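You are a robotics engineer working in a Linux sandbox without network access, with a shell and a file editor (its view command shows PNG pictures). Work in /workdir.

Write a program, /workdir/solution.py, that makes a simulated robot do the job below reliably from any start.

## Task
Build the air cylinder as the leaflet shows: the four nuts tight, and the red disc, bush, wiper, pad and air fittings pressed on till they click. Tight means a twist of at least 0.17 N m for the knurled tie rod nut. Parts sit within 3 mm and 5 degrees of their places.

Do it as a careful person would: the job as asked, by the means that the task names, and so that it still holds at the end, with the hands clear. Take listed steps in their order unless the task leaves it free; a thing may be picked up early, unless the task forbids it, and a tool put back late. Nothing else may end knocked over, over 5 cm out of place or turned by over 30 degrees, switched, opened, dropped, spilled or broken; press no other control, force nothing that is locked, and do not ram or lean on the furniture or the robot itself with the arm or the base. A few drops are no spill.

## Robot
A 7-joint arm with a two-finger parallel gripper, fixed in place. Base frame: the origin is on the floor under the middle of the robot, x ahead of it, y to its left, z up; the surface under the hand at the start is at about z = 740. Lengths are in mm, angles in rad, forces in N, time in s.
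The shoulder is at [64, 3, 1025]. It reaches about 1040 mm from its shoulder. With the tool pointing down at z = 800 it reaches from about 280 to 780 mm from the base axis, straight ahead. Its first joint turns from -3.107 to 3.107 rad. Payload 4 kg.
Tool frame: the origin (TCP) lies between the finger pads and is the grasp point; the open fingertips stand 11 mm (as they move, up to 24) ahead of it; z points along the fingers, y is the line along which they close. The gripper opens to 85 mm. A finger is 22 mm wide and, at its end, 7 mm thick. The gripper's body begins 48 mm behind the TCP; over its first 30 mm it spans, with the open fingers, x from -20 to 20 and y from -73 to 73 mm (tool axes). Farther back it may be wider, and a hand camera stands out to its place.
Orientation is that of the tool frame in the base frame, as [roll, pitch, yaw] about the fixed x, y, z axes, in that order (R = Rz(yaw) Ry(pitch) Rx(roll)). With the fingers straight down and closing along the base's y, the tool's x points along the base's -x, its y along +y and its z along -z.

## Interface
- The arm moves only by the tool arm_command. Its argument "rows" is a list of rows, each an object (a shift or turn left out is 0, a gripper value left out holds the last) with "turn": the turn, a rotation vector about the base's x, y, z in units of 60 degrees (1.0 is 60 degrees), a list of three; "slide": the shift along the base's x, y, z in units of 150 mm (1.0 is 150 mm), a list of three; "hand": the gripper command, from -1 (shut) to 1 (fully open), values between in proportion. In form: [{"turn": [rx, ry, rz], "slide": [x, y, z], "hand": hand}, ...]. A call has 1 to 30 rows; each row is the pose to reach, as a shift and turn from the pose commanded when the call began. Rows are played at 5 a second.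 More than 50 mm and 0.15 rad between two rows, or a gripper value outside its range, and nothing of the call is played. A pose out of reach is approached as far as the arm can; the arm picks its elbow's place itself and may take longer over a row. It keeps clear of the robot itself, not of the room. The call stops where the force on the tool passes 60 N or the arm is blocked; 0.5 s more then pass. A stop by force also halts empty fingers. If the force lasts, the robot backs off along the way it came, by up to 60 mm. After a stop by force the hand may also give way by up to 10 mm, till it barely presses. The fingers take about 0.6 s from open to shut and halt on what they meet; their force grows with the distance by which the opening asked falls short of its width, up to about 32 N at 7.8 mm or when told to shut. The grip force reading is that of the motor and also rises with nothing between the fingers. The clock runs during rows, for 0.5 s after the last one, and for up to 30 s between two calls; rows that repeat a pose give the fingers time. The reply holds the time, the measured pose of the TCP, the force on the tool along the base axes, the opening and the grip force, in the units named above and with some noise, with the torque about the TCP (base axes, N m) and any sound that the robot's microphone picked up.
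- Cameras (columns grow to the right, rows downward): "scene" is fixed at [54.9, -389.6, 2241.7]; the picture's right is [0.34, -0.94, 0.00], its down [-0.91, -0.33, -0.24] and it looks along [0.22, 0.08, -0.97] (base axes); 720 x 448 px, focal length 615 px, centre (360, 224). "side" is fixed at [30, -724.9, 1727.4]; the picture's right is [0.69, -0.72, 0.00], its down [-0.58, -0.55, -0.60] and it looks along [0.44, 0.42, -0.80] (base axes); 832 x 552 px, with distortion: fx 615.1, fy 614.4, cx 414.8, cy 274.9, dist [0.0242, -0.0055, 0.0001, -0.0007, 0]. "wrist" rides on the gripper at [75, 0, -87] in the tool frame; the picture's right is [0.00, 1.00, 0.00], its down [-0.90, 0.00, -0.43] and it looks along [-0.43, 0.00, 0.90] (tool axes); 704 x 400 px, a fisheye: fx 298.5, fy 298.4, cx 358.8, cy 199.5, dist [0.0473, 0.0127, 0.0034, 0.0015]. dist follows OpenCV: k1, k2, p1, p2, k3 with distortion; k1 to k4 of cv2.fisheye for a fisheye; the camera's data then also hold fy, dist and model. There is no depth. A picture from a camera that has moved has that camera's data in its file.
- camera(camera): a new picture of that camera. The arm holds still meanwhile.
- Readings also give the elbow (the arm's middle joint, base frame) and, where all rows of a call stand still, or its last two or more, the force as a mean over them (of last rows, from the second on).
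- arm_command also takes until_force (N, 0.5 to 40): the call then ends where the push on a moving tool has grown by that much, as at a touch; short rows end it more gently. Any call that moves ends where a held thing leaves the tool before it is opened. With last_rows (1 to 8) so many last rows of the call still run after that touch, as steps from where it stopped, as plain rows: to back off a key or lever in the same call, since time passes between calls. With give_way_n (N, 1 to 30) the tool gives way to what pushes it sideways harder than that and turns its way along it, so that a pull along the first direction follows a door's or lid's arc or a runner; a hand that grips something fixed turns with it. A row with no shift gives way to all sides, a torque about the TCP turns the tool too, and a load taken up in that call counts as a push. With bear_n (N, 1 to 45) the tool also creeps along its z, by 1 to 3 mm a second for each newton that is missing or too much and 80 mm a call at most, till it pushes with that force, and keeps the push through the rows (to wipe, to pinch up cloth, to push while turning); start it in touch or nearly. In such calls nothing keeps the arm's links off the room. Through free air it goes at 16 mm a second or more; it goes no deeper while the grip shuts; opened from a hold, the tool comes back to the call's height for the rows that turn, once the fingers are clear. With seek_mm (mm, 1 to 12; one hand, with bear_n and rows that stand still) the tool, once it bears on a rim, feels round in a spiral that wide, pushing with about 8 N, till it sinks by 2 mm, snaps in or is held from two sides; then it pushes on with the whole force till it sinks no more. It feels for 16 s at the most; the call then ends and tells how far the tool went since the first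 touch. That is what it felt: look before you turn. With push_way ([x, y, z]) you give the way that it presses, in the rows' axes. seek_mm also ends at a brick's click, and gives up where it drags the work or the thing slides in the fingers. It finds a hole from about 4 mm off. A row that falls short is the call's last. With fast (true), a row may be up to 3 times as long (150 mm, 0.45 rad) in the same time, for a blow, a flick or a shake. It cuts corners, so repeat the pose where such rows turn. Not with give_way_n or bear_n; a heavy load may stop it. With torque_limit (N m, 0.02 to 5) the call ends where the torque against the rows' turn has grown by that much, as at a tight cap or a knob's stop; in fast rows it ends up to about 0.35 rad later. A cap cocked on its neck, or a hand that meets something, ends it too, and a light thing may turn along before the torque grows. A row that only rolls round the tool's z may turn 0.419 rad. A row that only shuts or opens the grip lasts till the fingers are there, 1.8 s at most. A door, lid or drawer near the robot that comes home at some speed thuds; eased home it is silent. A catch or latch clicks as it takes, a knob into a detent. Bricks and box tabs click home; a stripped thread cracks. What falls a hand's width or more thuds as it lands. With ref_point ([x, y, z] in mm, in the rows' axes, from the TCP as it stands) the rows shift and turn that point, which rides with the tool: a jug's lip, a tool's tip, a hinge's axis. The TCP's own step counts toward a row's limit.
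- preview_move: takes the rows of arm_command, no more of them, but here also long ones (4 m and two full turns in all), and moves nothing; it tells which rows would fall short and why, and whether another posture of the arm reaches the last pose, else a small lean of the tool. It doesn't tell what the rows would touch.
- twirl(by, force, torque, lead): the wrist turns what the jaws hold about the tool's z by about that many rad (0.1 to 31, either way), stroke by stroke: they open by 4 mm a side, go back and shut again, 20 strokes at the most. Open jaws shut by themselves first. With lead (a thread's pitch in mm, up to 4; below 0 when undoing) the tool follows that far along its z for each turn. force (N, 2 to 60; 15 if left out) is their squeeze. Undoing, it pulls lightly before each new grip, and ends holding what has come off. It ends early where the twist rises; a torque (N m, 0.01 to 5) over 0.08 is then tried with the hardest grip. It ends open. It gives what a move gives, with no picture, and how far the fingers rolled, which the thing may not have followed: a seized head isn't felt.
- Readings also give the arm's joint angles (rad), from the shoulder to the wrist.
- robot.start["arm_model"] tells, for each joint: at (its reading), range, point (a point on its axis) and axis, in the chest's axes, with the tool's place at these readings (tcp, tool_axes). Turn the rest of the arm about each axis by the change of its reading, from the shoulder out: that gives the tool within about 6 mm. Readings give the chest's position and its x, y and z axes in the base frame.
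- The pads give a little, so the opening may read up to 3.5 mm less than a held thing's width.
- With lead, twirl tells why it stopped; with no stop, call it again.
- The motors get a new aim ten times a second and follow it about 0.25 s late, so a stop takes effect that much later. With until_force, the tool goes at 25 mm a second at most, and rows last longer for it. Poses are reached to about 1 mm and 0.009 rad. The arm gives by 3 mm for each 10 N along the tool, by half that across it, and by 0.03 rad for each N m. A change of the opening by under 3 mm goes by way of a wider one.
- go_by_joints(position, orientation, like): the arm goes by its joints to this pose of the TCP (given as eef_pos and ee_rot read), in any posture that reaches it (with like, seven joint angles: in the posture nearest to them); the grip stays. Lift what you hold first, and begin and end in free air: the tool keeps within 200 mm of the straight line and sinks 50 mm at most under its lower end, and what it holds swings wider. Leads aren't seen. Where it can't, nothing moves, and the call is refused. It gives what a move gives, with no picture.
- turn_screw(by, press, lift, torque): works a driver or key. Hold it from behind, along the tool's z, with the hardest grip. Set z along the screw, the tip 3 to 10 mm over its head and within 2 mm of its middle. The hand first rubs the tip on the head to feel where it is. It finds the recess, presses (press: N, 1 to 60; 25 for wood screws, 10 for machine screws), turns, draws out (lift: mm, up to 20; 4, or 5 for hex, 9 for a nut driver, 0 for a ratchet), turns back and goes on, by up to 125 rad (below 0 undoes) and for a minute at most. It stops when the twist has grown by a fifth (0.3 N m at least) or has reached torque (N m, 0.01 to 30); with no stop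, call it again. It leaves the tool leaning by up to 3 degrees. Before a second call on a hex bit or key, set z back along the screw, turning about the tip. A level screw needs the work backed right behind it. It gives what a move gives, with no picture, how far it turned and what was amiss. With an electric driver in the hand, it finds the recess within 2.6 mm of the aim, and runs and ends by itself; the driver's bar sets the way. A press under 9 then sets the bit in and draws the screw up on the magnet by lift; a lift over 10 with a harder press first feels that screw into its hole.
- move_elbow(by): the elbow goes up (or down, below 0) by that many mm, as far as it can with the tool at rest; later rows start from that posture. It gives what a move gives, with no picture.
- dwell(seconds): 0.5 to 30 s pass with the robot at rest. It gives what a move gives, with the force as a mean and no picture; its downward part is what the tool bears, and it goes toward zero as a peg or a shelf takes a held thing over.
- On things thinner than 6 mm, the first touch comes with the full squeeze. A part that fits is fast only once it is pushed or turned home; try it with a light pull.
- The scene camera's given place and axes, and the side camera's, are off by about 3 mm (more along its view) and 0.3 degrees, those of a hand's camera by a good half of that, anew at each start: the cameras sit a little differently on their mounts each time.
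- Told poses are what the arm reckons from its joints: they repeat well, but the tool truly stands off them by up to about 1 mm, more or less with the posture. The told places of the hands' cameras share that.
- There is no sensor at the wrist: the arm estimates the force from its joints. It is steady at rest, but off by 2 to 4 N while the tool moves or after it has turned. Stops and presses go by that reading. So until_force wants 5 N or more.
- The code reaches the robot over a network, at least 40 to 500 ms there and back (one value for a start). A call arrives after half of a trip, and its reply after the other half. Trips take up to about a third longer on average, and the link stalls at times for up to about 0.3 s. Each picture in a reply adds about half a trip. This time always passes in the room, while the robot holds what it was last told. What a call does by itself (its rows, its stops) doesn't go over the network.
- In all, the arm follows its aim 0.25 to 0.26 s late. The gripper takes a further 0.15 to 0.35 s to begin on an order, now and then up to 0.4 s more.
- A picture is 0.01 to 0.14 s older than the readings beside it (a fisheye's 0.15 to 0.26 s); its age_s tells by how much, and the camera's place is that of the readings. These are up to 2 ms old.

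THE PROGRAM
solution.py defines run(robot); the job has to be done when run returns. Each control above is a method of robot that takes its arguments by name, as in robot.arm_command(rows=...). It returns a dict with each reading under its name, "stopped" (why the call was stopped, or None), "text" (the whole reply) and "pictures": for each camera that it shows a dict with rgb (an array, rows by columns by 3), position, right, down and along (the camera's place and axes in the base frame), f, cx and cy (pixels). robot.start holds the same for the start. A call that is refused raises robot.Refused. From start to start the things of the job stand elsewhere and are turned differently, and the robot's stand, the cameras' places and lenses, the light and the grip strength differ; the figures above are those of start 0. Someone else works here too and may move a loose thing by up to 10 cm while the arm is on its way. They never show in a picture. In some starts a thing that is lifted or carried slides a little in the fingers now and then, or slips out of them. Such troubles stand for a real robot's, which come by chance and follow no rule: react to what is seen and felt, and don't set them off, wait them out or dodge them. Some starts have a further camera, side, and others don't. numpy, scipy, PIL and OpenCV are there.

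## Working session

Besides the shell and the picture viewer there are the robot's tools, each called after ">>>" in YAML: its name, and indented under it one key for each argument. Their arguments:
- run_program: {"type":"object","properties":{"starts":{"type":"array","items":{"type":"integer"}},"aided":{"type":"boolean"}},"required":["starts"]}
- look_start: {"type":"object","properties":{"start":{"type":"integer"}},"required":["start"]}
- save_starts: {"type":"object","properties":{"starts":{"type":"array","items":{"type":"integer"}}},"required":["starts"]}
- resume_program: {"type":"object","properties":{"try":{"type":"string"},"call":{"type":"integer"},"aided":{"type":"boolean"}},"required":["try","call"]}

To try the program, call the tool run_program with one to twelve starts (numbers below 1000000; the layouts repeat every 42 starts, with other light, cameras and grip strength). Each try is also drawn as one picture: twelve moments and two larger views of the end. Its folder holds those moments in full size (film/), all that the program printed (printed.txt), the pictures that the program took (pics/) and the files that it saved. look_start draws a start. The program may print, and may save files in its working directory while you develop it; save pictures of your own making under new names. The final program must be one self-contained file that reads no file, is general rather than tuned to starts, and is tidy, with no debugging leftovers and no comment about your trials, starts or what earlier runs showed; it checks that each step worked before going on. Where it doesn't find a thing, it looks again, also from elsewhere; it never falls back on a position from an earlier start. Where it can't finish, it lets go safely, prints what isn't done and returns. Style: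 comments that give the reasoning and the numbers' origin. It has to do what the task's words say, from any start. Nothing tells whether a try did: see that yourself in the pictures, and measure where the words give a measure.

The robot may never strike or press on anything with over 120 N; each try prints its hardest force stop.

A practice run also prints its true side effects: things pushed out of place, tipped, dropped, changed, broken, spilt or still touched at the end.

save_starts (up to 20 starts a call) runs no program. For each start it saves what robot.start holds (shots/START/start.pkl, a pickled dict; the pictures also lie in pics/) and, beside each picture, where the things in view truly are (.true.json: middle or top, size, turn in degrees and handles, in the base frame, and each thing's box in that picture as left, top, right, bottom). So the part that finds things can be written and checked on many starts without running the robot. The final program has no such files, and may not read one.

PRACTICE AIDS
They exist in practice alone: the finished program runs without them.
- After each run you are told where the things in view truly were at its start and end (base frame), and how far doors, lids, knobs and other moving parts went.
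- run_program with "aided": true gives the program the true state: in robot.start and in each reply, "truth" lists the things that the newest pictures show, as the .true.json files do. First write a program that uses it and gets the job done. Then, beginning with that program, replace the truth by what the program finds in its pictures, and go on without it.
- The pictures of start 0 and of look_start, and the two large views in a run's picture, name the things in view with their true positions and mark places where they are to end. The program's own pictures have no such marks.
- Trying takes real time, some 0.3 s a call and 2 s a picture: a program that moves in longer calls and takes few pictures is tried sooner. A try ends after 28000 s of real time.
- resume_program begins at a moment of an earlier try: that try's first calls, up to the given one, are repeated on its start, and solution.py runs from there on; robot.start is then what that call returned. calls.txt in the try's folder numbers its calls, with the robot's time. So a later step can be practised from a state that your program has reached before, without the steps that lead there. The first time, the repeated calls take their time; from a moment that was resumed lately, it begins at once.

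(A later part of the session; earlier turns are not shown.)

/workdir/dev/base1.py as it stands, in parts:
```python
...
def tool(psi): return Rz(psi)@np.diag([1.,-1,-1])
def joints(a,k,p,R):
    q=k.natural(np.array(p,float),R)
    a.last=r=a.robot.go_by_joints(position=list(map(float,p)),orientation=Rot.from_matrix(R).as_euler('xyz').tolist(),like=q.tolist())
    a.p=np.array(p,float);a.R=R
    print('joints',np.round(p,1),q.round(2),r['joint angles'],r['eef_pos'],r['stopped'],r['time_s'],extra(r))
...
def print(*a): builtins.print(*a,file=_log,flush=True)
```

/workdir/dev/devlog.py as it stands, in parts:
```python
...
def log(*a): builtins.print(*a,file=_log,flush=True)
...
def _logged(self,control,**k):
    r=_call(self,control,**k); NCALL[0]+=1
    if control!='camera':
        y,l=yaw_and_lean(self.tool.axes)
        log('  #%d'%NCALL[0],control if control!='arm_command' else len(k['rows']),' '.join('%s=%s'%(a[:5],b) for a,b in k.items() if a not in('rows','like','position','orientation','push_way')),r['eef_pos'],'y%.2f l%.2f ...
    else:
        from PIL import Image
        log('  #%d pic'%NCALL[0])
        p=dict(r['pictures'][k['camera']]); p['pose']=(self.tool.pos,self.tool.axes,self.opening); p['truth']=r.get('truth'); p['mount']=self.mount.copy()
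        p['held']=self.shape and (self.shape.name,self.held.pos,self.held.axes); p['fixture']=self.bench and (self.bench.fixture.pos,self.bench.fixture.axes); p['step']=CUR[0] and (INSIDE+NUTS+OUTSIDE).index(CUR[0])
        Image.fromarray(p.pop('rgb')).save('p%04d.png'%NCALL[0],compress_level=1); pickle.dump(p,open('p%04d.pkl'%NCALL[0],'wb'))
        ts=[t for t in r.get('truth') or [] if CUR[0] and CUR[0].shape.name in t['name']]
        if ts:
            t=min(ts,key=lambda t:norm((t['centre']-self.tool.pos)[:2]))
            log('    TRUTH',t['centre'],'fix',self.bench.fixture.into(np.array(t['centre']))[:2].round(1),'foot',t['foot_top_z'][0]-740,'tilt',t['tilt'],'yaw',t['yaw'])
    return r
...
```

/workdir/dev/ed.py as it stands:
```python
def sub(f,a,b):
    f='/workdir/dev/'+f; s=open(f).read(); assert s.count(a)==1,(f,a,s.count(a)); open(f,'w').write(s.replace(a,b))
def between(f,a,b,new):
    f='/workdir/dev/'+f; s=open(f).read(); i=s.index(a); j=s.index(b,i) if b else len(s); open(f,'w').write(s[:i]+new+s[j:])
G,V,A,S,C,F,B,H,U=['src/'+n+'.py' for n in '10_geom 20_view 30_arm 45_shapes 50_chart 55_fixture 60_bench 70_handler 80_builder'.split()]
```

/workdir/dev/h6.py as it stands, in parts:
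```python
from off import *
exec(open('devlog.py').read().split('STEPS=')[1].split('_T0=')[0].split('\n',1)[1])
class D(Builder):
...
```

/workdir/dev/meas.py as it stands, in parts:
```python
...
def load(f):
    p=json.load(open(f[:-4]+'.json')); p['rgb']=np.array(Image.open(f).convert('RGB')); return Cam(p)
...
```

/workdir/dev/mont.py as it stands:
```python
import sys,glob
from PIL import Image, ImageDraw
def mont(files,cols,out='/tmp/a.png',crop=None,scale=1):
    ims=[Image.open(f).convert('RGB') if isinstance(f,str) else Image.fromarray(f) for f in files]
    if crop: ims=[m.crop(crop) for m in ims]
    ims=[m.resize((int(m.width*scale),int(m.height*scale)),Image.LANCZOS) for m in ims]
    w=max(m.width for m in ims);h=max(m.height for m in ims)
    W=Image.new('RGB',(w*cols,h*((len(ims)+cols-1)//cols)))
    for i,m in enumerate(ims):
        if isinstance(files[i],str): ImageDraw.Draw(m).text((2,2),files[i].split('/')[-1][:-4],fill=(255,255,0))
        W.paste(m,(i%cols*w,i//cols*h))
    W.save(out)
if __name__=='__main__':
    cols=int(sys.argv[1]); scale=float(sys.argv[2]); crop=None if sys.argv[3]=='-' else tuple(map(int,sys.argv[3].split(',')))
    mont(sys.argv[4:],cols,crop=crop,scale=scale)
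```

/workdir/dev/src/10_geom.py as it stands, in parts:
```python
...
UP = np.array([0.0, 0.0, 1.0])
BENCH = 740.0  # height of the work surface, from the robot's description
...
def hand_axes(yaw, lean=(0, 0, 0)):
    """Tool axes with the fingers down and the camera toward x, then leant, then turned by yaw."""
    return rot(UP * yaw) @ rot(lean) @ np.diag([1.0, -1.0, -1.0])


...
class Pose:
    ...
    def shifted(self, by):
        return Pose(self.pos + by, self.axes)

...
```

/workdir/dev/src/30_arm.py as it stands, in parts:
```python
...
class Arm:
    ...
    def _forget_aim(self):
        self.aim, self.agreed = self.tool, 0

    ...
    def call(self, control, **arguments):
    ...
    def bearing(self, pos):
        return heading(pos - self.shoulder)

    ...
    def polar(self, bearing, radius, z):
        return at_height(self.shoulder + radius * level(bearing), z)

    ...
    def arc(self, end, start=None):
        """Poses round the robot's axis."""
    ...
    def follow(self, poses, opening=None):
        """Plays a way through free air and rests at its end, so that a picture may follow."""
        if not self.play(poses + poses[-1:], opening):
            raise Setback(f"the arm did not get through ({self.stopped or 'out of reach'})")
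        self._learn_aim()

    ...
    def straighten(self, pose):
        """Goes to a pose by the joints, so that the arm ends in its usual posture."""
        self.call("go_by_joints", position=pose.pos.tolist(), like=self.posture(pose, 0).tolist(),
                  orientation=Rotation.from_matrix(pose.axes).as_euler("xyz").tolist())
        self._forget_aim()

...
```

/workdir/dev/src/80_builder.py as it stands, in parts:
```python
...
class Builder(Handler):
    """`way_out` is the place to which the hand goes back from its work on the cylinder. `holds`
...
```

View /tmp/a.png

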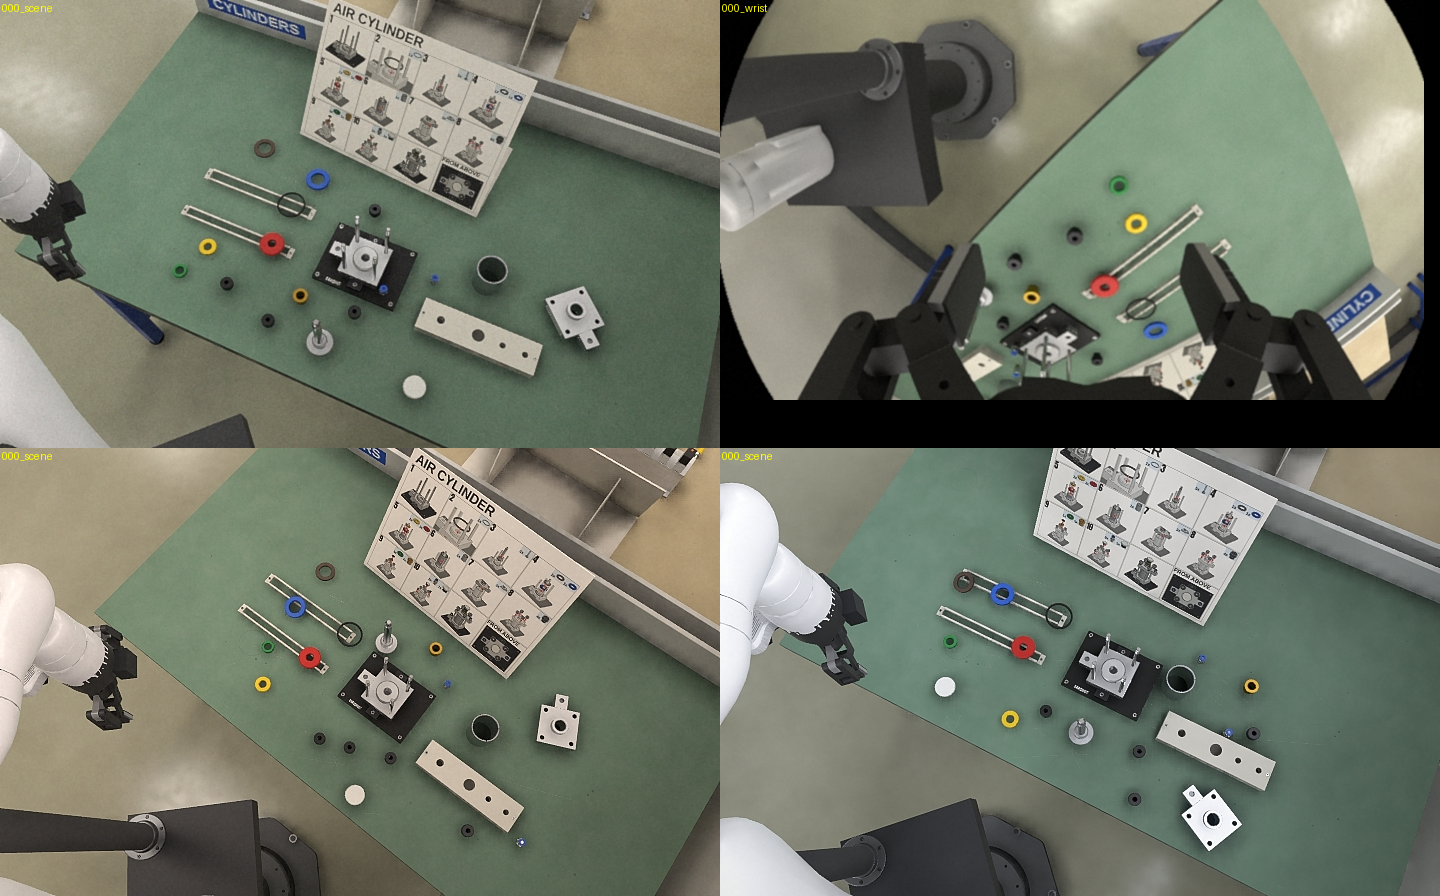

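```bash
cd /workdir; python - <<'E'
import json,numpy as np,cv2
def ray(f,u,v):
    c=json.load(open(f))
    K=np.array([[c['f'],0,c['cx']],[0,c.get('fy',c['f']),c['cy']],[0,0,1]])
    p=np.array([[[u,v]]],float)
    if c.get('model')=='fisheye': x=cv2.fisheye.undistortPoints(p,K,np.array(c['dist']))[0,0]
    else: x=cv2.undistortPoints(p,K,np.array(c.get('dist',[0,0,0,0,0.])))[0,0]
    return np.array(c['position']),x[0]*np.array(c['right'])+x[1]*np.array(c['down'])+np.array(c['along'])
def at(f,u,v,z):
    o,d=ray(f,u,v); return (o+d*(z-o[2])/d[2]).round()
print(at('shots/73/pics/000_wrist.json',155,70,740),at('shots/73/pics/000_side.json',718,478,740))
print(at('shots/48/pics/000_scene.json',145,836-448,740),at('shots/20/pics/000_scene.json',865-720,860-448,740))
E
python dev/mont.py 3 0.6 - shots/{0,3,5,12,19,23,30,42,65}/pics/000_wrist.png
```

```text
[-55. 164. 740.] [-57. 170. 740.]
[-47. 174. 740.] [-51. 174. 740.]
```

View /tmp/a.png

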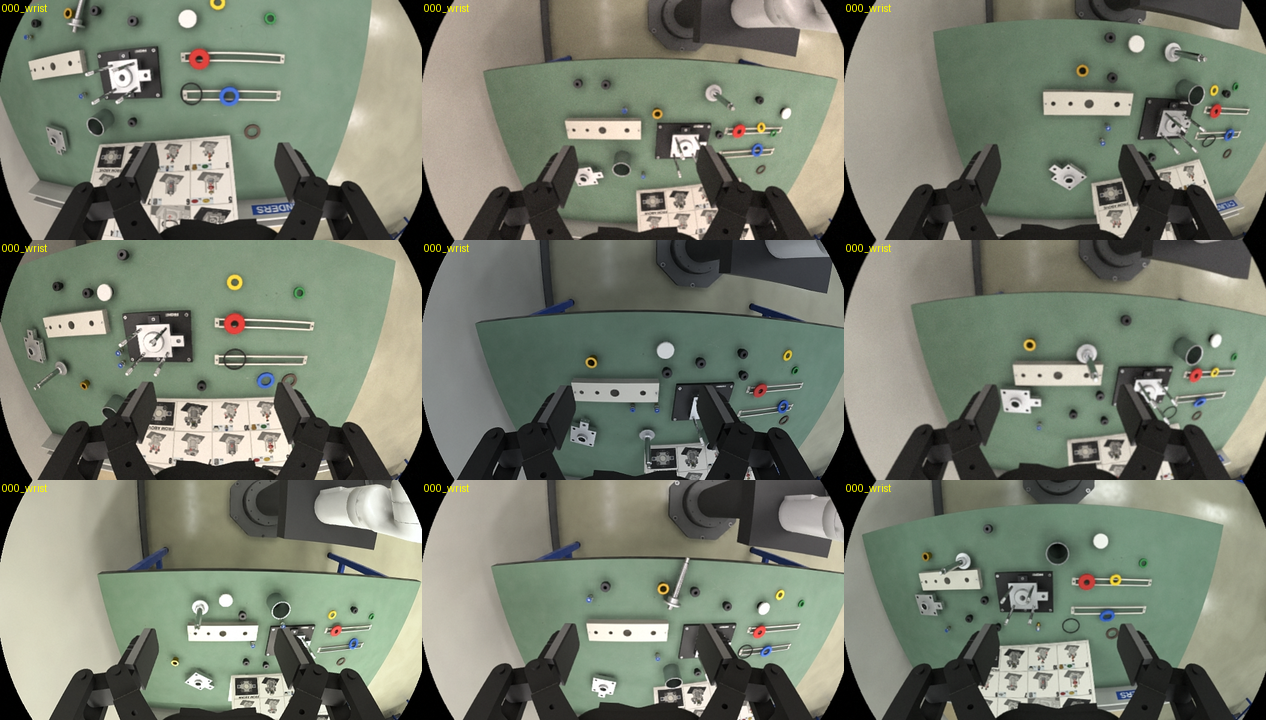

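```bash
cd /workdir; grep -n "go_by_joints" runs/044_start23/log.txt | cut -c1-120; grep "^  #5[0-4][0-9] [0-9g]" runs/044_start23/log.txt | sed 's/F \[[^]]*\]//' | cut -c1-110 | head -40; sed -n 60,74p dev/src/80_builder.py; sed -n 1,60p dev/src/80_builder.py | grep -n "def build" -A32; grep -n "def hand_axes" -A16 dev/src/10_geom.py
```

```text
1:  #1 go_by_joints  [293.7, -324.4, 1100.1] y0.62 l-0.00 -0.00 F [2.5, 7.2, -0.4] o 85.2 0.1 el -7 t 11.7  
334:  #221 go_by_joints  [495.4, -63.1, 1030.1] y-0.15 l-0.00 -0.00 F [1.1, 2.4, -0.5] o 31.5 0.1 el -5 t 518.5  
404:  #271 go_by_joints  [480.7, -128.8, 1030.4] y-0.30 l-0.00 -0.00 F [0.4, 2.5, -0.6] o 30.8 0.0 el -3 t 663.5  
458:  #314 go_by_joints  [484.7, -115.3, 1030.0] y-0.26 l0.00 0.00 F [1.2, 0.2, -0.3] o 31.5 0.0 el -4 t 790.8  
512:  #357 go_by_joints  [494.7, -71.5, 1030.5] y-0.17 l-0.00 0.01 F [0.1, -0.3, 0.0] o 31.5 0.1 el -3 t 912.9  
  #500 2  [510.6, -157.2, 908.4] y1.57 l-0.00 0.00  o 13.5 31.0 el -23 t 1273.6  
  #501 2 until=6 [510.1, -157.1, 902.4] y1.57 l-0.00 0.00  o 13.5 30.6 el -23 t 1274.8  
  #502 4 until=6 [511.0, -157.3, 898.7] y1.57 l-0.00 0.00  o 13.5 30.9 el -24 t 1276.6 stopped in row 4: the f
  #503 5  [510.9, -157.4, 898.4] y1.57 l-0.00 0.00  o 13.5 30.7 el -23 t 1278.5  
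  #504 5  [509.9, -157.3, 895.2] y1.57 l0.00 0.00  o 13.5 31.4 el -24 t 1280.5  
  #505 1 until=6 [509.9, -157.3, 893.8] y1.57 l0.00 0.00  o 13.5 30.8 el -24 t 1281.6  
  #506 2  [509.8, -157.3, 893.8] y1.57 l0.00 0.00  o 23.5 0.1 el -24 t 1283.2  
  #507 2  [509.3, -157.4, 911.8] y1.57 l0.00 0.00  o 23.5 0.3 el -23 t 1284.5  
  #508 3  [510.8, -157.2, 947.1] y1.57 l-0.00 -0.00  o 0.0 25.4 el -23 t 1286.2  
  #509 2  [510.7, -157.2, 948.7] y1.57 l-0.00 -0.00  o 0.0 25.3 el -23 t 1287.4  
  #510 2  [510.6, -157.4, 946.7] y1.57 l-0.00 -0.00  o 0.0 25.0 el -24 t 1288.7  
  #511 9 until=6 [510.6, -157.6, 905.6] y1.57 l0.00 0.01  o 0.0 25.4 el -24 t 1291.3  
  #512 5 until=8 [509.7, -156.9, 902.0] y1.57 l0.00 0.01  o 0.0 21.0 el -24 t 1293.4 stopped in row 5: the for
  #513 1  [511.0, -157.5, 906.4] y1.57 l-0.00 -0.00  o 0.0 25.3 el -25 t 1294.4  
  #514 3  [510.7, -157.2, 946.9] y1.57 l-0.00 -0.00  o 0.0 24.7 el -24 t 1295.9  
  #515 8  [641.7, -90.0, 828.5] y1.46 l0.00 -0.45  o 26.0 0.1 el -50 t 1298.8  
  #517 18  [632.9, -66.4, 864.9] y-0.15 l0.00 -0.00  o 26.0 0.0 el 54 t 1306.4  
  #519 15 until=10 [632.6, -65.0, 794.3] y-0.13 l-0.00 0.00  o 26.0 0.2 el 53 t 1311.3  
  #521 6 until=6 [632.3, -65.6, 766.5] y-0.12 l-0.00 -0.00  o 26.0 0.1 el 53 t 1314.7  
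  #522 2  [632.3, -65.5, 766.5] y-0.12 l-0.00 -0.00  o 16.8 30.2 el 53 t 1316.3  
  #523 3  [632.5, -66.4, 796.9] y-0.12 l-0.00 -0.00  o 16.8 30.7 el 57 t 1317.8  
  #524 16  [529.2, 24.6, 801.9] y1.57 l-0.00 0.00  o 16.8 31.2 el -18 t 1323.6  
  #525 9 until=6 [530.0, 25.0, 766.4] y1.57 l-0.00 0.00  o 16.8 30.9 el -18 t 1326.4 stopped in row 9: the for
  #526 2  [530.1, 25.0, 766.4] y1.57 l-0.00 0.00  o 24.5 0.1 el -18 t 1328.2  
  #527 3  [530.4, 24.9, 793.4] y1.57 l-0.00 0.00  o 24.5 0.0 el -19 t 1329.7  
  #528 6  [535.1, 8.7, 853.3] y1.66 l0.00 -0.45  o 26.5 0.0 el -75 t 1332.1  
  #530 30  [528.4, 116.3, 820.5] y-1.43 l-0.01 -0.98  o 26.5 0.0 el -132 t 1342.1  
  #531 3  [528.3, 120.3, 817.5] y-1.55 l-0.01 -1.00  o 26.5 0.1 el -108 t 1343.6  
  #533 14 until=10 [531.2, 61.7, 779.9] y-1.60 l0.00 -1.00  o 26.5 0.1 el -110 t 1348.3  
  #535 6 until=6 [530.8, 39.1, 764.4] y-1.62 l0.01 -1.00  o 26.5 0.2 el -110 t 1351.6  
  #536 2  [530.7, 39.5, 764.6] y-1.62 l0.01 -1.00  o 14.0 30.2 el -110 t 1353.4  
  #537 4  [531.5, 64.6, 781.0] y-1.62 l0.01 -0.99  o 14.0 30.5 el -108 t 1355.1  
  #538 30  [514.8, 12.5, 817.0] y0.95 l0.00 0.27  o 14.0 30.4 el -239 t 1365.5  
  #539 8  [511.7, 9.8, 816.8] y1.10 l-0.00 0.34  o 14.0 30.4 el -255 t 1367.2  ['out of reach, approached as f
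  #540 2  [511.8, 9.9, 816.9] y1.10 l-0.00 0.34  o 14.0 30.5 el -255 t 1368.4  
  #541 16  [500.1, 9.9, 1030.5] y0.03 l0.00 0.01  o 14.0 31.0 el -233 t 1373.1  
  #542 2  [500.1, 10.0, 1030.2] y0.03 l-0.00 0.01  o 14.0 30.8 el -233 t 1374.7  
  #543 3  [500.0, 10.0, 1030.2] y0.02 l-0.00 -0.00  o 14.0 31.3 el -234 t 1376.2  
  #544 2  [500.0, 10.0, 1030.2] y0.02 l-0.00 -0.00  o 14.0 31.0 el -234 t 1377.9  
  #545 3  [500.0, 10.0, 1030.2] y0.02 l-0.00 -0.00  o 14.0 31.3 el -234 t 1379.3  
                if upset:
                    self.recover(step)
                action(step)
                self.jobs.remove(job)
                upset = False
            except Setback as setback:
                log('SETBACK', setback)  # DEV
                failures[job] += 1
                upset = True
                if failures[job] == 10:
                    raise

    def recover(self, step):
        """Finds out whether the part is still held. If it fell over its place, it may be on."""
        self.set_opening(self.opening_asked)
53:    def build(self):
54-        """Tries each job until it works, putting right what each setback leaves."""
55-        failures, upset = Counter(), False
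56-        while self.jobs:
57-            job = action, step = self.jobs[0]
58-            self.begin(action, step, upset)  # DEV
59-            try:
60-                if upset:
77:def hand_axes(yaw, lean=(0, 0, 0)):
78-    """Tool axes with the fingers down and the camera toward x, then leant, then turned by yaw."""
79-    return rot(UP * yaw) @ rot(lean) @ np.diag([1.0, -1.0, -1.0])
80-
81-
82-def yaw_and_lean(axes):
83-    lean = swing(-UP, axes[:, 2])
84-    yaw = heading((rot(-lean) @ axes)[:, 0])
85-    return yaw, rot(-UP * yaw) @ lean
86-
87-
88-def sample(image, uv):
89-    """Bilinear values of an image at pixel positions of any shape."""
90-    flat = uv.reshape(-1, 2).astype(np.float32)
91-    count = len(flat)
92-    grid = np.resize(flat, (count // 1024 + 1, 1024, 2))  # remap wants sides under 32767
93-    values = cv2.remap(image, grid, None, cv2.INTER_LINEAR, borderMode=cv2.BORDER_REPLICATE)
```

```bash
cd /workdir/dev; python - <<'E'
from ed import *
s=open('devlog.py').read()
s=s.replace("'t',r['time_s'],","'q5-7 %.1f %.1f %.1f'%tuple(self.joints[4:]),'t',r['time_s'],")
open('devlog.py','w').write(s)
E
cat sm | head -30
cat > x11.py <<'E'
def run(robot):
    b=Builder(robot)
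    def J(t): log(t,np.round(b.joints,2),b.tool.pos.round(),b.elbow.round())
    def tr(t,p):
        try: b.straighten(p); J('OK '+t); return True
        except Setback as e: J('REFUSED '+t); return False
    def go(p):
        try: b.follow(b.arc(p))
        except Setback as e: log(e)
    J('start')
    br=b.bearing(b.tool.pos)
    if br>1.5:
        for x in (br,1.5,1.4,1.3,1.2,1.0):
            p=Pose(b.polar(x,400,BENCH+360),hand_axes(x+np.pi/2))
            if tr('direct %.2f'%x,p): break
            go(p)
            if tr('there %.2f'%x,p): break
    else:
        tr('first',Pose(b.polar(br,400,BENCH+360),hand_axes(br+np.pi/2)))
    mode=int(round(robot.start['eef_pos'][0]))
    seq=[((510,-157,1000),1.57,0),((641,-90,920),1.46,-.45),((633,-66,920),-.15,0),((529,25,920),1.57,0),((535,9,920),1.66,-.45),((528,120,900),-1.55,-1),((531,40,900),-1.62,-1),((511,10,920),1.5,.55)]
    for rep in range(3):
        for pos,y,l in seq:
            go(Pose(pos,hand_axes(y,(0,l,0)))); J('seq')
        br=b.bearing(b.tool.pos)
        p=Pose(b.polar(br,440,BENCH+290),hand_axes(br)); go(p)
        if tr('plain',p): continue
        if rep==0:
            b.call('move_elbow',by=300); b._forget_aim(); J('elbow')
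            if tr('after elbow',p): continue
        if rep<2:
            p=Pose(p.pos,hand_axes(br,(0,-.55,0))); go(p); J('leant')
            if tr('leant',p): continue
        for yw in (1.57,-1.57):
            p=Pose(b.polar(br,440,BENCH+290),hand_axes(br+yw)); go(p); J('yawed')
            if tr('yawed',p): break
E
./mk x11.py
```

```text
#!/usr/bin/env python
# sm RUN : one compact line per job with anything unusual
import sys,glob,re
for d in sorted(glob.glob('/workdir/runs/%s*'%sys.argv[1])):
    out=[];job='';pk=0;sn=0;tight=0;seen=0;pr=0
    for l in open(d+'/log.txt'):
        if l.startswith('JOB'):
            if pk>3: out.append('%s:%dpecks'%(job,pk))
            if seen>1: out.append('%s:%dseen'%(job,seen))
            if pr>1: out.append('%s:%dpress'%(job,pr))
            job=l.split()[1];pk=seen=pr=0
        elif re.match(r'  #\d+ 5  \[',l) and job and last.startswith(('  foot','P')): pk+=1; l='P'
        elif l.startswith('SETBACK'): out.append('%s:[%s]'%(job,l[8:].strip().replace('the arm did not get through ','').replace('; the commanded pose is now the measured one','')[:70]))
        elif 'NOTE' in l: out.append('%s:%s'%(job,'hold%d'%l.count('NOTE') if 'hold' in l else l.strip()[:40]))
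        elif l.startswith('  seen'): seen+=1
        elif l.startswith('  pressed'): pr+=1
        if 'heard' in l:
            h=re.search(r"heard: ([^']*)",l).group(1); sn+=h.count('snap')
            if h!='snap': out.append('%s:%s'%(job,h))
        if 'leant on' in l: out.append(job+':LEANT')
        tight+='rose to the torque' in l
        last=l
    print(d.split('/')[-1],'snaps',sn,'tight',tight,' '.join(out)[:int(sys.argv[2]) if sys.argv[2:] else 700])
```

>>> run_program:
  starts: [73,48]
  aided: true

```text
start 73: the program ran to its end; ended at 140 s after 37 calls; force stops 0; side effects: none; picture: runs/046_start73/film.png
truly, at the start (base frame, mm): barrel seal middle [375.0, 574.0, 750.0], turned -42.0 degrees; piston rod middle [333.0, 280.0, 808.0], turned 49.0 degrees; piston seal middle [446.0, 614.0, 744.0], turned -24.0 degrees; sensor ring middle [365.0, 730.0, 743.0], turned -40.0 degrees; cushion ring middle [191.0, 546.0, 743.0], turned -64.0 degrees; cylinder barrel middle [672.0, 281.0, 772.0], turned 156.0 degrees; cylinder head middle [789.0, 148.0, 758.0], turned -92.0 degrees; retaining disc middle [311.0, 502.0, 752.0], turned -45.0 degrees; knurled tie rod nut middle [527.0, 497.0, 751.0], turned -12.0 degrees; knurled tie rod nut middle [206.0, 452.0, 751.0], turned -107.0 degrees; knurled tie rod nut middle [258.0, 354.0, 751.0], turned -112.0 degrees; knurled tie rod nut middle [412.0, 311.0, 751.0], turned 151.0 degrees; rod bush middle [328.0, 376.0, 752.0], turned 12.0 degrees; rod wiper ring middle [128.0, 515.0, 744.0], turned -42.0 degrees; pressure pad middle [460.0, 145.0, 752.0], turned -171.0 degrees; air fitting middle [576.0, 316.0, 755.0], turned 21.0 degrees
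truly, at the end (base frame, mm): barrel seal middle [375.0, 574.0, 750.0], turned -42.0 degrees; piston rod middle [333.0, 280.0, 808.0], turned 49.0 degrees; piston seal middle [446.0, 614.0, 744.0], turned -24.0 degrees; sensor ring middle [365.0, 730.0, 743.0], turned -40.0 degrees; cushion ring middle [191.0, 546.0, 743.0], turned -64.0 degrees; cylinder barrel middle [672.0, 281.0, 772.0], turned 156.0 degrees; cylinder head middle [789.0, 148.0, 758.0], turned -92.0 degrees; retaining disc middle [311.0, 502.0, 752.0], turned -45.0 degrees; knurled tie rod nut middle [527.0, 497.0, 751.0], turned -12.0 degrees; knurled tie rod nut middle [206.0, 452.0, 751.0], turned -107.0 degrees; knurled tie rod nut middle [258.0, 354.0, 751.0], turned -112.0 degrees; knurled tie rod nut middle [412.0, 311.0, 751.0], turned 151.0 degrees; rod bush middle [328.0, 376.0, 752.0], turned 12.0 degrees; rod wiper ring middle [128.0, 515.0, 744.0], turned -42.0 degrees; pressure pad middle [460.0, 145.0, 752.0], turned -171.0 degrees; air fitting middle [576.0, 316.0, 755.0], turned 21.0 degrees

start 48: the program ran to its end; ended at 151 s after 36 calls; force stops 0; side effects: none; picture: runs/046_start48/film.png
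truly, at the start (base frame, mm): barrel seal middle [405.0, 548.0, 746.0], turned -49.0 degrees; piston rod middle [482.0, 512.0, 808.0], turned -128.0 degrees; piston seal middle [290.0, 628.0, 750.0], turned -50.0 degrees; sensor ring middle [367.0, 712.0, 743.0], turned -19.0 degrees; cushion ring middle [203.0, 457.0, 743.0], turned -16.0 degrees; cylinder barrel middle [649.0, 291.0, 772.0], turned 9.0 degrees; cylinder head middle [815.0, 295.0, 758.0], turned 69.0 degrees; retaining disc middle [311.0, 502.0, 752.0], turned -45.0 degrees; knurled tie rod nut middle [455.0, 261.0, 751.0], turned -130.0 degrees; knurled tie rod nut middle [314.0, 320.0, 751.0], turned -92.0 degrees; knurled tie rod nut middle [374.0, 294.0, 751.0], turned -37.0 degrees; knurled tie rod nut middle [585.0, 100.0, 751.0], turned 167.0 degrees; rod bush middle [587.0, 485.0, 752.0], turned 37.0 degrees; rod wiper ring middle [221.0, 542.0, 744.0], turned -45.0 degrees; pressure pad middle [373.0, 197.0, 752.0], turned -149.0 degrees; air fitting middle [598.0, 402.0, 755.0], turned -178.0 degrees
truly, at the end (base frame, mm): barrel seal middle [405.0, 548.0, 746.0], turned -49.0 degrees; piston rod middle [482.0, 512.0, 808.0], turned -128.0 degrees; piston seal middle [290.0, 628.0, 750.0], turned -50.0 degrees; sensor ring middle [367.0, 712.0, 743.0], turned -19.0 degrees; cushion ring middle [203.0, 457.0, 743.0], turned -16.0 degrees; cylinder barrel middle [649.0, 291.0, 772.0], turned 9.0 degrees; cylinder head middle [815.0, 295.0, 758.0], turned 69.0 degrees; retaining disc middle [311.0, 502.0, 752.0], turned -45.0 degrees; knurled tie rod nut middle [455.0, 261.0, 751.0], turned -130.0 degrees; knurled tie rod nut middle [314.0, 320.0, 751.0], turned -92.0 degrees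; knurled tie rod nut middle [374.0, 294.0, 751.0], turned -37.0 degrees; knurled tie rod nut middle [585.0, 100.0, 751.0], turned 167.0 degrees; rod bush middle [587.0, 485.0, 752.0], turned 37.0 degrees; rod wiper ring middle [221.0, 542.0, 744.0], turned -45.0 degrees; pressure pad middle [373.0, 197.0, 752.0], turned -149.0 degrees; air fitting middle [598.0, 402.0, 755.0], turned -178.0 degrees
```

```bash
cd /workdir; for s in 73 48; do grep -v "^  #" runs/046_start$s/log.txt | cut -c1-130 | head -$([ $s = 73 ] && echo 40 || echo 8); echo; done
```

```text
start [ 1.61  0.36  0.    1.39 -0.    1.38  1.53] [  38.  459. 1051.] [  59.  150. 1418.]
REFUSED direct 1.62 [ 1.61  0.36  0.    1.39 -0.    1.38  1.53] [  38.  459. 1051.] [  59.  150. 1418.]
REFUSED there 1.62 [ 1.52  0.21 -0.12  1.45  0.03  1.48  1.55] [  41.  399. 1100.] [  70.   87. 1436.]
OK direct 1.50 [ 1.44  0.21 -0.08  1.45  0.01  1.48  1.56] [  89.  399. 1100.] [  77.   86. 1436.]
seq [ 0.06  0.47  0.63  1.47 -0.28  1.28  2.16] [ 509. -157. 1000.] [ 254.    6. 1398.]
seq [-0.19  0.86  0.42  1.08 -0.73  1.48  2.11] [641. -90. 920.] [ 374.  -66. 1297.]
seq [ 0.32  0.87  0.96  1.22 -0.69  1.38  0.42] [633. -66. 919.] [ 371.   96. 1292.]
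seq [ 0.43  0.54  0.58  1.64 -0.33  1.06  1.81] [529.  25. 921.] [ 262.   85. 1384.]
seq [-0.01  0.62  0.39  1.55 -0.65  1.3   2.3 ] [535.   9. 921.] [ 308.   -8. 1365.]
seq [ 0.98  1.04  0.6   1.27 -2.8  -1.48  0.96] [528. 120. 900.] [ 269.  298. 1236.]
seq [ 0.85  0.98  0.56  1.4  -2.72 -1.38  0.93] [531.  40. 900.] [ 296.  260. 1256.]
the arm did not get through (out of reach)
seq [-0.43  1.28 -1.72  1.48 -1.87 -2.04  3.06] [512.  16. 916.] [ 419. -179. 1153.]
OK plain [ 0.01  0.33 -0.03  1.5   0.01  1.31 -0.01] [ 500.   15. 1030.] [ 197.   -4. 1423.]
seq [-0.5   0.45 -0.25  1.44  0.11  1.26  1.82] [ 510. -157. 1000.] [ 218.  -93. 1404.]
seq [-0.53  0.87 -0.35  1.08 -0.18  1.31  1.8 ] [642. -90. 920.] [ 332. -167. 1299.]
seq [ 0.    0.73  0.23  1.2  -0.17  1.22  0.08] [633. -66. 920.] [ 343.   -5. 1337.]
seq [-0.08  0.51 -0.19  1.62  0.11  1.02  1.42] [528.  25. 919.] [ 264.  -21. 1392.]
seq [-0.5   0.65 -0.4   1.53 -0.22  1.13  1.93] [535.   9. 920.] [ 279. -126. 1362.]
seq [ 0.45  1.05 -0.5   1.23 -2.13 -1.87  0.48] [528. 121. 900.] [ 389.  153. 1238.]
seq [ 0.34  0.97 -0.41  1.38 -2.15 -1.74  0.5 ] [531.  40. 900.] [ 388.  109. 1264.]
the arm did not get through (out of reach)
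seq [-0.43  1.28 -1.72  1.47 -1.87 -2.05  3.06] [512.  15. 916.] [ 420. -177. 1152.]
OK plain [ 0.03  0.34 -0.    1.5  -0.    1.31  0.01] [ 500.   15. 1030.] [ 198.   -2. 1422.]
seq [-0.5   0.45 -0.25  1.44  0.11  1.26  1.81] [ 509. -156. 1000.] [ 217.  -92. 1405.]
seq [-0.54  0.87 -0.35  1.07 -0.19  1.32  1.81] [641. -91. 920.] [ 333. -169. 1297.]
seq [ 0.    0.74  0.24  1.19 -0.17  1.24  0.08] [632. -66. 920.] [ 344.   -5. 1335.]
seq [-0.08  0.51 -0.19  1.62  0.11  1.02  1.42] [529.  25. 921.] [ 263.  -21. 1393.]
seq [-0.5   0.65 -0.4   1.53 -0.22  1.13  1.93] [535.   9. 920.] [ 278. -125. 1362.]
seq [ 0.45  1.04 -0.5   1.24 -2.12 -1.87  0.49] [528. 120. 900.] [ 389.  152. 1238.]
seq [ 0.34  0.97 -0.41  1.38 -2.15 -1.74  0.5 ] [531.  40. 900.] [ 388.  110. 1264.]
the arm did not get through (out of reach)
seq [-0.43  1.28 -1.72  1.48 -1.87 -2.05  3.06] [512.  16. 916.] [ 420. -177. 1153.]
OK plain [ 0.01  0.33 -0.02  1.5   0.01  1.31 -0.  ] [ 500.   16. 1030.] [ 197.   -3. 1423.]

start [1.62 0.16 0.   1.6  0.   1.38 1.52] [  41.  374. 1072.] [  62.   66. 1440.]
OK direct 1.62 [ 1.61  0.21 -0.01  1.45  0.    1.48  1.57] [  40.  399. 1101.] [  62.   86. 1437.]
seq [ 0.08  0.48  0.66  1.46 -0.3   1.3   2.17] [ 509. -157.  999.] [ 259.    9. 1396.]
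seq [-0.17  0.86  0.45  1.09 -0.75  1.48  2.13] [642. -89. 920.] [ 375.  -61. 1298.]
seq [ 0.33  0.87  0.96  1.22 -0.69  1.38  0.42] [633. -65. 920.] [ 371.   97. 1291.]
seq [ 0.45  0.55  0.61  1.64 -0.35  1.07  1.83] [529.  25. 920.] [ 262.   90. 1383.]
seq [ 0.01  0.62  0.43  1.56 -0.67  1.3   2.31] [535.   8. 920.] [ 309.   -4. 1364.]
seq [ 0.97  1.03  0.58  1.26 -2.79 -1.48  0.96] [528. 120. 900.] [ 271.  296. 1237.]
```

```bash
cd /workdir/dev; grep -c "SETBACK.*out of reach" ../runs/0{39,40,43,44}_*/log.txt | grep -v ":0"
cat > x12.py <<'E'
def run(robot):
    b=Builder(robot); b.opening_asked=0
    def J(t): log(t,np.round(b.joints,2),b.tool.pos.round(),b.elbow.round(),round(_time.time()-_T0))
    def tr(t,p):
        try: b.straighten(p); J('OK '+t); return True
        except Setback as e: J('REFUSED '+t); return False
    J('start')
    br=b.bearing(b.tool.pos)
    for h,y,l in ALT:
        if tr(str((h,y,l)),Pose(b.polar(br,440,BENCH+h),hand_axes(br+y,(0,l,0)))): break
ALT=[(290,0,0),(360,0,0),(440,0,0),(360,1,0),(360,-1,0),(360,0,-.55)]
E
./mk x12.py
```

```text
../runs/044_start23/log.txt:1
```

>>> resume_program:
  try: "runs/044_start23"
  call: 541
  aided: true

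```text
start 23: the program ran to its end; ended at 1375 s after 6 calls; force stops 0; side effects: cy fitting0 is still touched; picture: runs/047_start23/film.png
truly, at the start (base frame, mm): barrel seal middle [630.0, 41.0, 742.0], turned -103.0 degrees; piston rod middle [402.0, -276.0, 808.0], turned 46.0 degrees; piston seal middle [587.0, 155.0, 751.0], turned -87.0 degrees; sensor ring middle [663.0, 186.0, 743.0], turned -79.0 degrees; cushion ring middle [467.0, 167.0, 751.0], turned -59.0 degrees; cylinder barrel middle [384.0, -1.0, 772.0], turned -32.0 degrees; cylinder head middle [546.0, -447.0, 758.0], turned 88.0 degrees; retaining disc middle [474.0, 82.0, 752.0], turned -86.0 degrees; knurled tie rod nut middle [531.0, -228.0, 751.0], turned 156.0 degrees; knurled tie rod nut middle [318.0, -188.0, 751.0], turned 149.0 degrees; knurled tie rod nut middle [630.0, -202.0, 751.0], turned 75.0 degrees; knurled tie rod nut middle [599.0, -300.0, 751.0], turned 30.0 degrees; rod bush middle [378.0, -410.0, 752.0], turned 165.0 degrees; rod wiper ring middle [414.0, 251.0, 744.0], turned -101.0 degrees; pressure pad middle [356.0, 112.0, 752.0], turned -161.0 degrees; air fitting middle [628.0, -65.0, 747.0], turned 171.0 degrees
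truly, at the end (base frame, mm): barrel seal middle [510.0, -100.0, 774.0], turned -133.0 degrees; piston rod middle [510.0, -100.0, 835.0], turned 45.0 degrees; piston seal middle [510.0, -100.0, 792.0], turned -92.0 degrees; sensor ring middle [510.0, -100.0, 799.0], turned -71.0 degrees; cushion ring middle [510.0, -100.0, 813.0], turned -106.0 degrees; cylinder barrel middle [510.0, -99.0, 808.0], turned -34.0 degrees; cylinder head middle [510.0, -115.0, 852.0], turned -90.0 degrees; retaining disc middle [510.0, -100.0, 806.0], turned -84.0 degrees; knurled tie rod nut middle [540.0, -70.0, 869.0], turned 117.0 degrees; knurled tie rod nut middle [540.0, -130.0, 869.0], turned 143.0 degrees; knurled tie rod nut middle [480.0, -130.0, 869.0], turned 75.0 degrees; knurled tie rod nut middle [480.0, -70.0, 869.0], turned 24.0 degrees; rod bush middle [510.0, -100.0, 866.0], turned -180.0 degrees; rod wiper ring middle [510.0, -100.0, 882.0], turned -103.0 degrees; pressure pad middle [510.0, -100.0, 903.0], turned -162.0 degrees; air fitting middle [496.0, 10.0, 1004.0], turned -177.0 degrees
```

```bash
cd /workdir; cut -c1-160 runs/047_start23/log.txt
```

```text
start [-0.71  0.93 -1.72  1.48 -2.21 -1.75  2.3 ] [ 500.   10. 1030.] [ 305. -228. 1280.] 1232
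REFUSED (290, 0, 0) [-0.71  0.93 -1.72  1.48 -2.21 -1.75  2.3 ] [ 500.   10. 1030.] [ 305. -228. 1280.] 1233
REFUSED (360, 0, 0) [-0.71  0.93 -1.72  1.48 -2.21 -1.75  2.3 ] [ 500.   10. 1030.] [ 305. -228. 1280.] 1235
REFUSED (440, 0, 0) [-0.71  0.93 -1.72  1.48 -2.21 -1.75  2.3 ] [ 500.   10. 1030.] [ 305. -228. 1280.] 1237
REFUSED (360, 1, 0) [-0.71  0.93 -1.72  1.48 -2.21 -1.75  2.3 ] [ 500.   10. 1030.] [ 305. -228. 1280.] 1238
REFUSED (360, -1, 0) [-0.71  0.93 -1.72  1.48 -2.21 -1.75  2.3 ] [ 500.   10. 1030.] [ 305. -228. 1280.] 1241
REFUSED (360, 0, -0.55) [-0.71  0.93 -1.72  1.48 -2.21 -1.75  2.3 ] [ 500.   10. 1030.] [ 305. -228. 1280.] 1242
```

```bash
cd /workdir/dev; cat > x12.py <<'E'
def run(robot):
    b=Builder(robot); b.opening_asked=0
    def J(t): log(t,np.round(b.joints,2),b.tool.pos.round(),b.elbow.round(),round(_time.time()-_T0))
    def tr(t,p):
        try: b.straighten(p); J('OK '+t); return True
        except Setback as e: J('REFUSED '+t); return False
    def go(p):
        try: b.follow(b.arc(p))
        except Setback as e: log(e)
    J('start')
    br=b.bearing(b.tool.pos)
    for r,h,y,l in ALT:
        p=Pose(b.polar(br,r,BENCH+h),hand_axes(br+y,(0,l,0))); go(p)
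        if tr(str((h,y,l)),p): break
ALT=[(440,400,0,0),(440,290,0,-.55),(380,290,1,0)]
E
./mk x12.py
```

```text
(no output)
```

>>> resume_program:
  try: "runs/044_start23"
  call: 541
  aided: true

```text
start 23: the program ran to its end; ended at 1382 s after 6 calls; force stops 0; side effects: cy fitting0 is still touched; picture: runs/048_start23/film.png
truly, at the start (base frame, mm): barrel seal middle [630.0, 41.0, 742.0], turned -103.0 degrees; piston rod middle [402.0, -276.0, 808.0], turned 46.0 degrees; piston seal middle [587.0, 155.0, 751.0], turned -87.0 degrees; sensor ring middle [663.0, 186.0, 743.0], turned -79.0 degrees; cushion ring middle [467.0, 167.0, 751.0], turned -59.0 degrees; cylinder barrel middle [384.0, -1.0, 772.0], turned -32.0 degrees; cylinder head middle [546.0, -447.0, 758.0], turned 88.0 degrees; retaining disc middle [474.0, 82.0, 752.0], turned -86.0 degrees; knurled tie rod nut middle [531.0, -228.0, 751.0], turned 156.0 degrees; knurled tie rod nut middle [318.0, -188.0, 751.0], turned 149.0 degrees; knurled tie rod nut middle [630.0, -202.0, 751.0], turned 75.0 degrees; knurled tie rod nut middle [599.0, -300.0, 751.0], turned 30.0 degrees; rod bush middle [378.0, -410.0, 752.0], turned 165.0 degrees; rod wiper ring middle [414.0, 251.0, 744.0], turned -101.0 degrees; pressure pad middle [356.0, 112.0, 752.0], turned -161.0 degrees; air fitting middle [628.0, -65.0, 747.0], turned 171.0 degrees
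truly, at the end (base frame, mm): barrel seal middle [510.0, -100.0, 774.0], turned -133.0 degrees; cylinder barrel middle [510.0, -99.0, 808.0], turned -34.0 degrees; cylinder head middle [510.0, -115.0, 852.0], turned -90.0 degrees; knurled tie rod nut middle [540.0, -70.0, 869.0], turned 117.0 degrees; knurled tie rod nut middle [540.0, -130.0, 869.0], turned 143.0 degrees; knurled tie rod nut middle [480.0, -130.0, 869.0], turned 75.0 degrees; knurled tie rod nut middle [480.0, -70.0, 869.0], turned 24.0 degrees; rod bush middle [510.0, -100.0, 866.0], turned -180.0 degrees; rod wiper ring middle [510.0, -100.0, 882.0], turned -103.0 degrees; pressure pad middle [510.0, -100.0, 903.0], turned -162.0 degrees; air fitting middle [438.0, 5.0, 1004.0], turned -120.0 degrees; air fitting middle [510.0, -158.0, 863.0], turned -125.0 degrees; air cylinder leaflet middle [804.0, -96.0, 873.0], turned -84.0 degrees
```

```bash
cd /workdir; cut -c1-160 runs/048_start23/log.txt
```

```text
start [-0.71  0.93 -1.72  1.48 -2.21 -1.75  2.3 ] [ 500.   10. 1030.] [ 305. -228. 1280.] 7
  #1 4  [499.3, 9.8, 1140.3] y0.02 l-0.00 -0.00 F [-0.1, 1.9, -0.9] o 14.0 30.7 el -183 q5-7 -2.4 -1.9 2.5 t 1374.8  
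REFUSED (400, 0, 0) [-0.66  0.73 -1.63  1.17 -2.35 -1.91  2.48] [ 499.   10. 1140.] [ 271. -178. 1342.] 11
  #2 6  [500.5, 9.8, 1029.2] y0.02 l0.00 -0.55 F [0.2, 2.8, -0.4] o 14.0 30.6 el -248 q5-7 -2.0 -1.1 2.0 t 1377.2  
REFUSED (290, 0, -0.55) [-1.13  0.7  -1.84  2.04 -1.96 -1.07  2.04] [ 500.   10. 1029.] [ 161. -247. 1350.] 16
  #3 13  [440.3, 8.3, 1029.3] y1.02 l0.00 -0.00 F [-0.6, 1.0, -0.2] o 14.0 30.7 el -266 q5-7 -2.2 -1.9 3.1 t 1381.0  
REFUSED (290, 1, 0) [-0.77  1.04 -1.98  1.67 -2.17 -1.86  3.06] [ 440.    8. 1029.] [ 308. -261. 1244.] 24
```

```bash
cd /workdir/dev; cat > x12.py <<'E'
def run(robot):
    b=Builder(robot); b.opening_asked=0
    def J(t): log(t,np.round(b.joints,2),b.tool.pos.round(),b.elbow.round(),round(_time.time()-_T0))
    def tr(t,p):
        try: b.straighten(p); J('OK '+t); return True
        except Setback as e: J('REFUSED '+t); return False
    def go(p):
        try: b.follow(b.arc(p))
        except Setback as e: log(e)
    J('start')
    br=b.bearing(b.tool.pos)
    try:
        p=b.tool.shifted(UP*20)
        b.call("go_by_joints", position=p.pos.tolist(), like=list(b.joints),orientation=Rotation.from_matrix(p.axes).as_euler("xyz").tolist()); b._forget_aim(); J('same posture ok')
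    except Setback as e: J('same posture refused')
    for r,h,y,l in ALT:
        p=Pose(b.polar(br,r,BENCH+h),hand_axes(br+y,(0,l,0))); go(p)
        b.call('move_elbow',by=200); b._forget_aim()
        if tr(str((h,y,l)),p): break
ALT=[(440,290,-1,0),(440,290,-1,0),(440,290,-.3,-.55),(440,290,-.3,-.7)]
E
./mk x12.py
```

```text
(no output)
```

>>> resume_program:
  try: "runs/044_start23"
  call: 541

```text
start 23: the program ran to its end; ended at 1391 s after 13 calls; force stops 0; side effects: cy fitting0 is still touched; picture: runs/049_start23/film.png
truly, at the start (base frame, mm): barrel seal middle [630.0, 41.0, 742.0], turned -103.0 degrees; piston rod middle [402.0, -276.0, 808.0], turned 46.0 degrees; piston seal middle [587.0, 155.0, 751.0], turned -87.0 degrees; sensor ring middle [663.0, 186.0, 743.0], turned -79.0 degrees; cushion ring middle [467.0, 167.0, 751.0], turned -59.0 degrees; cylinder barrel middle [384.0, -1.0, 772.0], turned -32.0 degrees; cylinder head middle [546.0, -447.0, 758.0], turned 88.0 degrees; retaining disc middle [474.0, 82.0, 752.0], turned -86.0 degrees; knurled tie rod nut middle [531.0, -228.0, 751.0], turned 156.0 degrees; knurled tie rod nut middle [318.0, -188.0, 751.0], turned 149.0 degrees; knurled tie rod nut middle [630.0, -202.0, 751.0], turned 75.0 degrees; knurled tie rod nut middle [599.0, -300.0, 751.0], turned 30.0 degrees; rod bush middle [378.0, -410.0, 752.0], turned 165.0 degrees; rod wiper ring middle [414.0, 251.0, 744.0], turned -101.0 degrees; pressure pad middle [356.0, 112.0, 752.0], turned -161.0 degrees; air fitting middle [628.0, -65.0, 747.0], turned 171.0 degrees
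truly, at the end (base frame, mm): barrel seal middle [510.0, -100.0, 774.0], turned -133.0 degrees; cylinder barrel middle [510.0, -99.0, 808.0], turned -34.0 degrees; cylinder head middle [510.0, -115.0, 852.0], turned -90.0 degrees; knurled tie rod nut middle [540.0, -70.0, 869.0], turned 117.0 degrees; knurled tie rod nut middle [540.0, -130.0, 869.0], turned 143.0 degrees; knurled tie rod nut middle [480.0, -130.0, 869.0], turned 75.0 degrees; knurled tie rod nut middle [480.0, -70.0, 869.0], turned 24.0 degrees; rod bush middle [510.0, -100.0, 866.0], turned -180.0 degrees; rod wiper ring middle [510.0, -100.0, 882.0], turned -103.0 degrees; pressure pad middle [510.0, -100.0, 903.0], turned -162.0 degrees; air fitting middle [514.0, 5.0, 1008.0], turned 168.0 degrees; air fitting middle [510.0, -158.0, 863.0], turned -125.0 degrees; air cylinder leaflet middle [804.0, -96.0, 873.0], turned -84.0 degrees
```

```bash
cd /workdir; cut -c1-230 runs/049_start23/log.txt
```

```text
start [-0.71  0.93 -1.72  1.48 -2.21 -1.75  2.3 ] [ 500.   10. 1030.] [ 305. -228. 1280.] 3
  #1 go_by_joints  [500.0, 9.7, 1050.2] y0.03 l-0.00 0.01 F [-1.3, 2.9, -1.1] o 14.0 30.7 el -226 q5-7 -2.2 -1.8 2.3 t 1374.3  
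same posture ok [-0.71  0.9  -1.71  1.43 -2.24 -1.78  2.34] [ 500.   10. 1050.] [ 299. -221. 1292.] 4
  #2 9  [500.4, 10.2, 1029.9] y-0.98 l0.00 -0.00 F [-0.9, 0.8, -1.2] o 14.0 30.6 el -201 q5-7 -2.4 -1.6 1.5 t 1377.0  
  #3 move_elbow by=200 [500.2, 10.5, 1030.2] y-0.97 l0.00 -0.00 F [-1.1, 0.5, -1.0] o 14.0 31.3 el -40 q5-7 -3.0 -1.3 2.0 t 1380.2  ['out of reach, approached as far as the arm can: row 1']
REFUSED (290, -1, 0) [-0.22  0.35 -0.35  1.5  -3.02 -1.31  2.03] [ 500.   10. 1030.] [ 199.  -37. 1420.] 9
  #4 2  [499.7, 9.2, 1030.0] y-0.98 l0.00 -0.00 F [-0.9, 1.3, 0.0] o 14.0 30.2 el -40 q5-7 -3.0 -1.3 2.0 t 1381.8  
  #5 move_elbow by=200 [499.7, 9.2, 1030.1] y-0.98 l0.00 -0.00 F [-1.0, 1.3, 0.1] o 14.0 30.9 el -40 q5-7 -3.0 -1.3 2.0 t 1382.9  ['out of reach, approached as far as the arm can: row 1']
REFUSED (290, -1, 0) [-0.22  0.35 -0.35  1.5  -3.02 -1.31  2.02] [ 500.    9. 1030.] [ 199.  -38. 1420.] 11
  #6 11  [500.2, 10.5, 1029.9] y-0.27 l-0.01 -0.55 F [-0.1, 3.3, 0.0] o 14.0 30.2 el -12 q5-7 -2.7 -0.6 2.3 t 1386.4  
  #7 move_elbow by=200 [500.3, 10.6, 1029.7] y-0.27 l-0.01 -0.55 F [-0.8, 3.8, -0.5] o 14.0 31.2 el -12 q5-7 -2.7 -0.6 2.3 t 1387.5  ['out of reach, approached as far as the arm can: row 1']
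REFUSED (290, -0.3, -0.55) [-0.22  0.05 -0.43  2.03 -2.67 -0.62  2.34] [ 500.   11. 1030.] [  77.  -10. 1445.] 14
  #8 3  [500.4, 9.4, 1030.7] y-0.29 l-0.00 -0.70 F [0.2, 3.5, 0.1] o 14.0 30.8 el -5 q5-7 -2.3 -0.5 2.0 t 1389.4  
  #9 move_elbow by=200 [500.5, 9.2, 1030.5] y-0.29 l-0.00 -0.70 F [0.0, 3.4, 0.6] o 14.0 30.8 el -5 q5-7 -2.3 -0.5 2.0 t 1390.6  ['out of reach, approached as far as the arm can: row 1']
REFUSED (290, -0.3, -0.7) [-0.18  0.01 -0.43  2.16 -2.34 -0.48  1.97] [ 500.    9. 1030.] [  60.   -6. 1446.] 17
```

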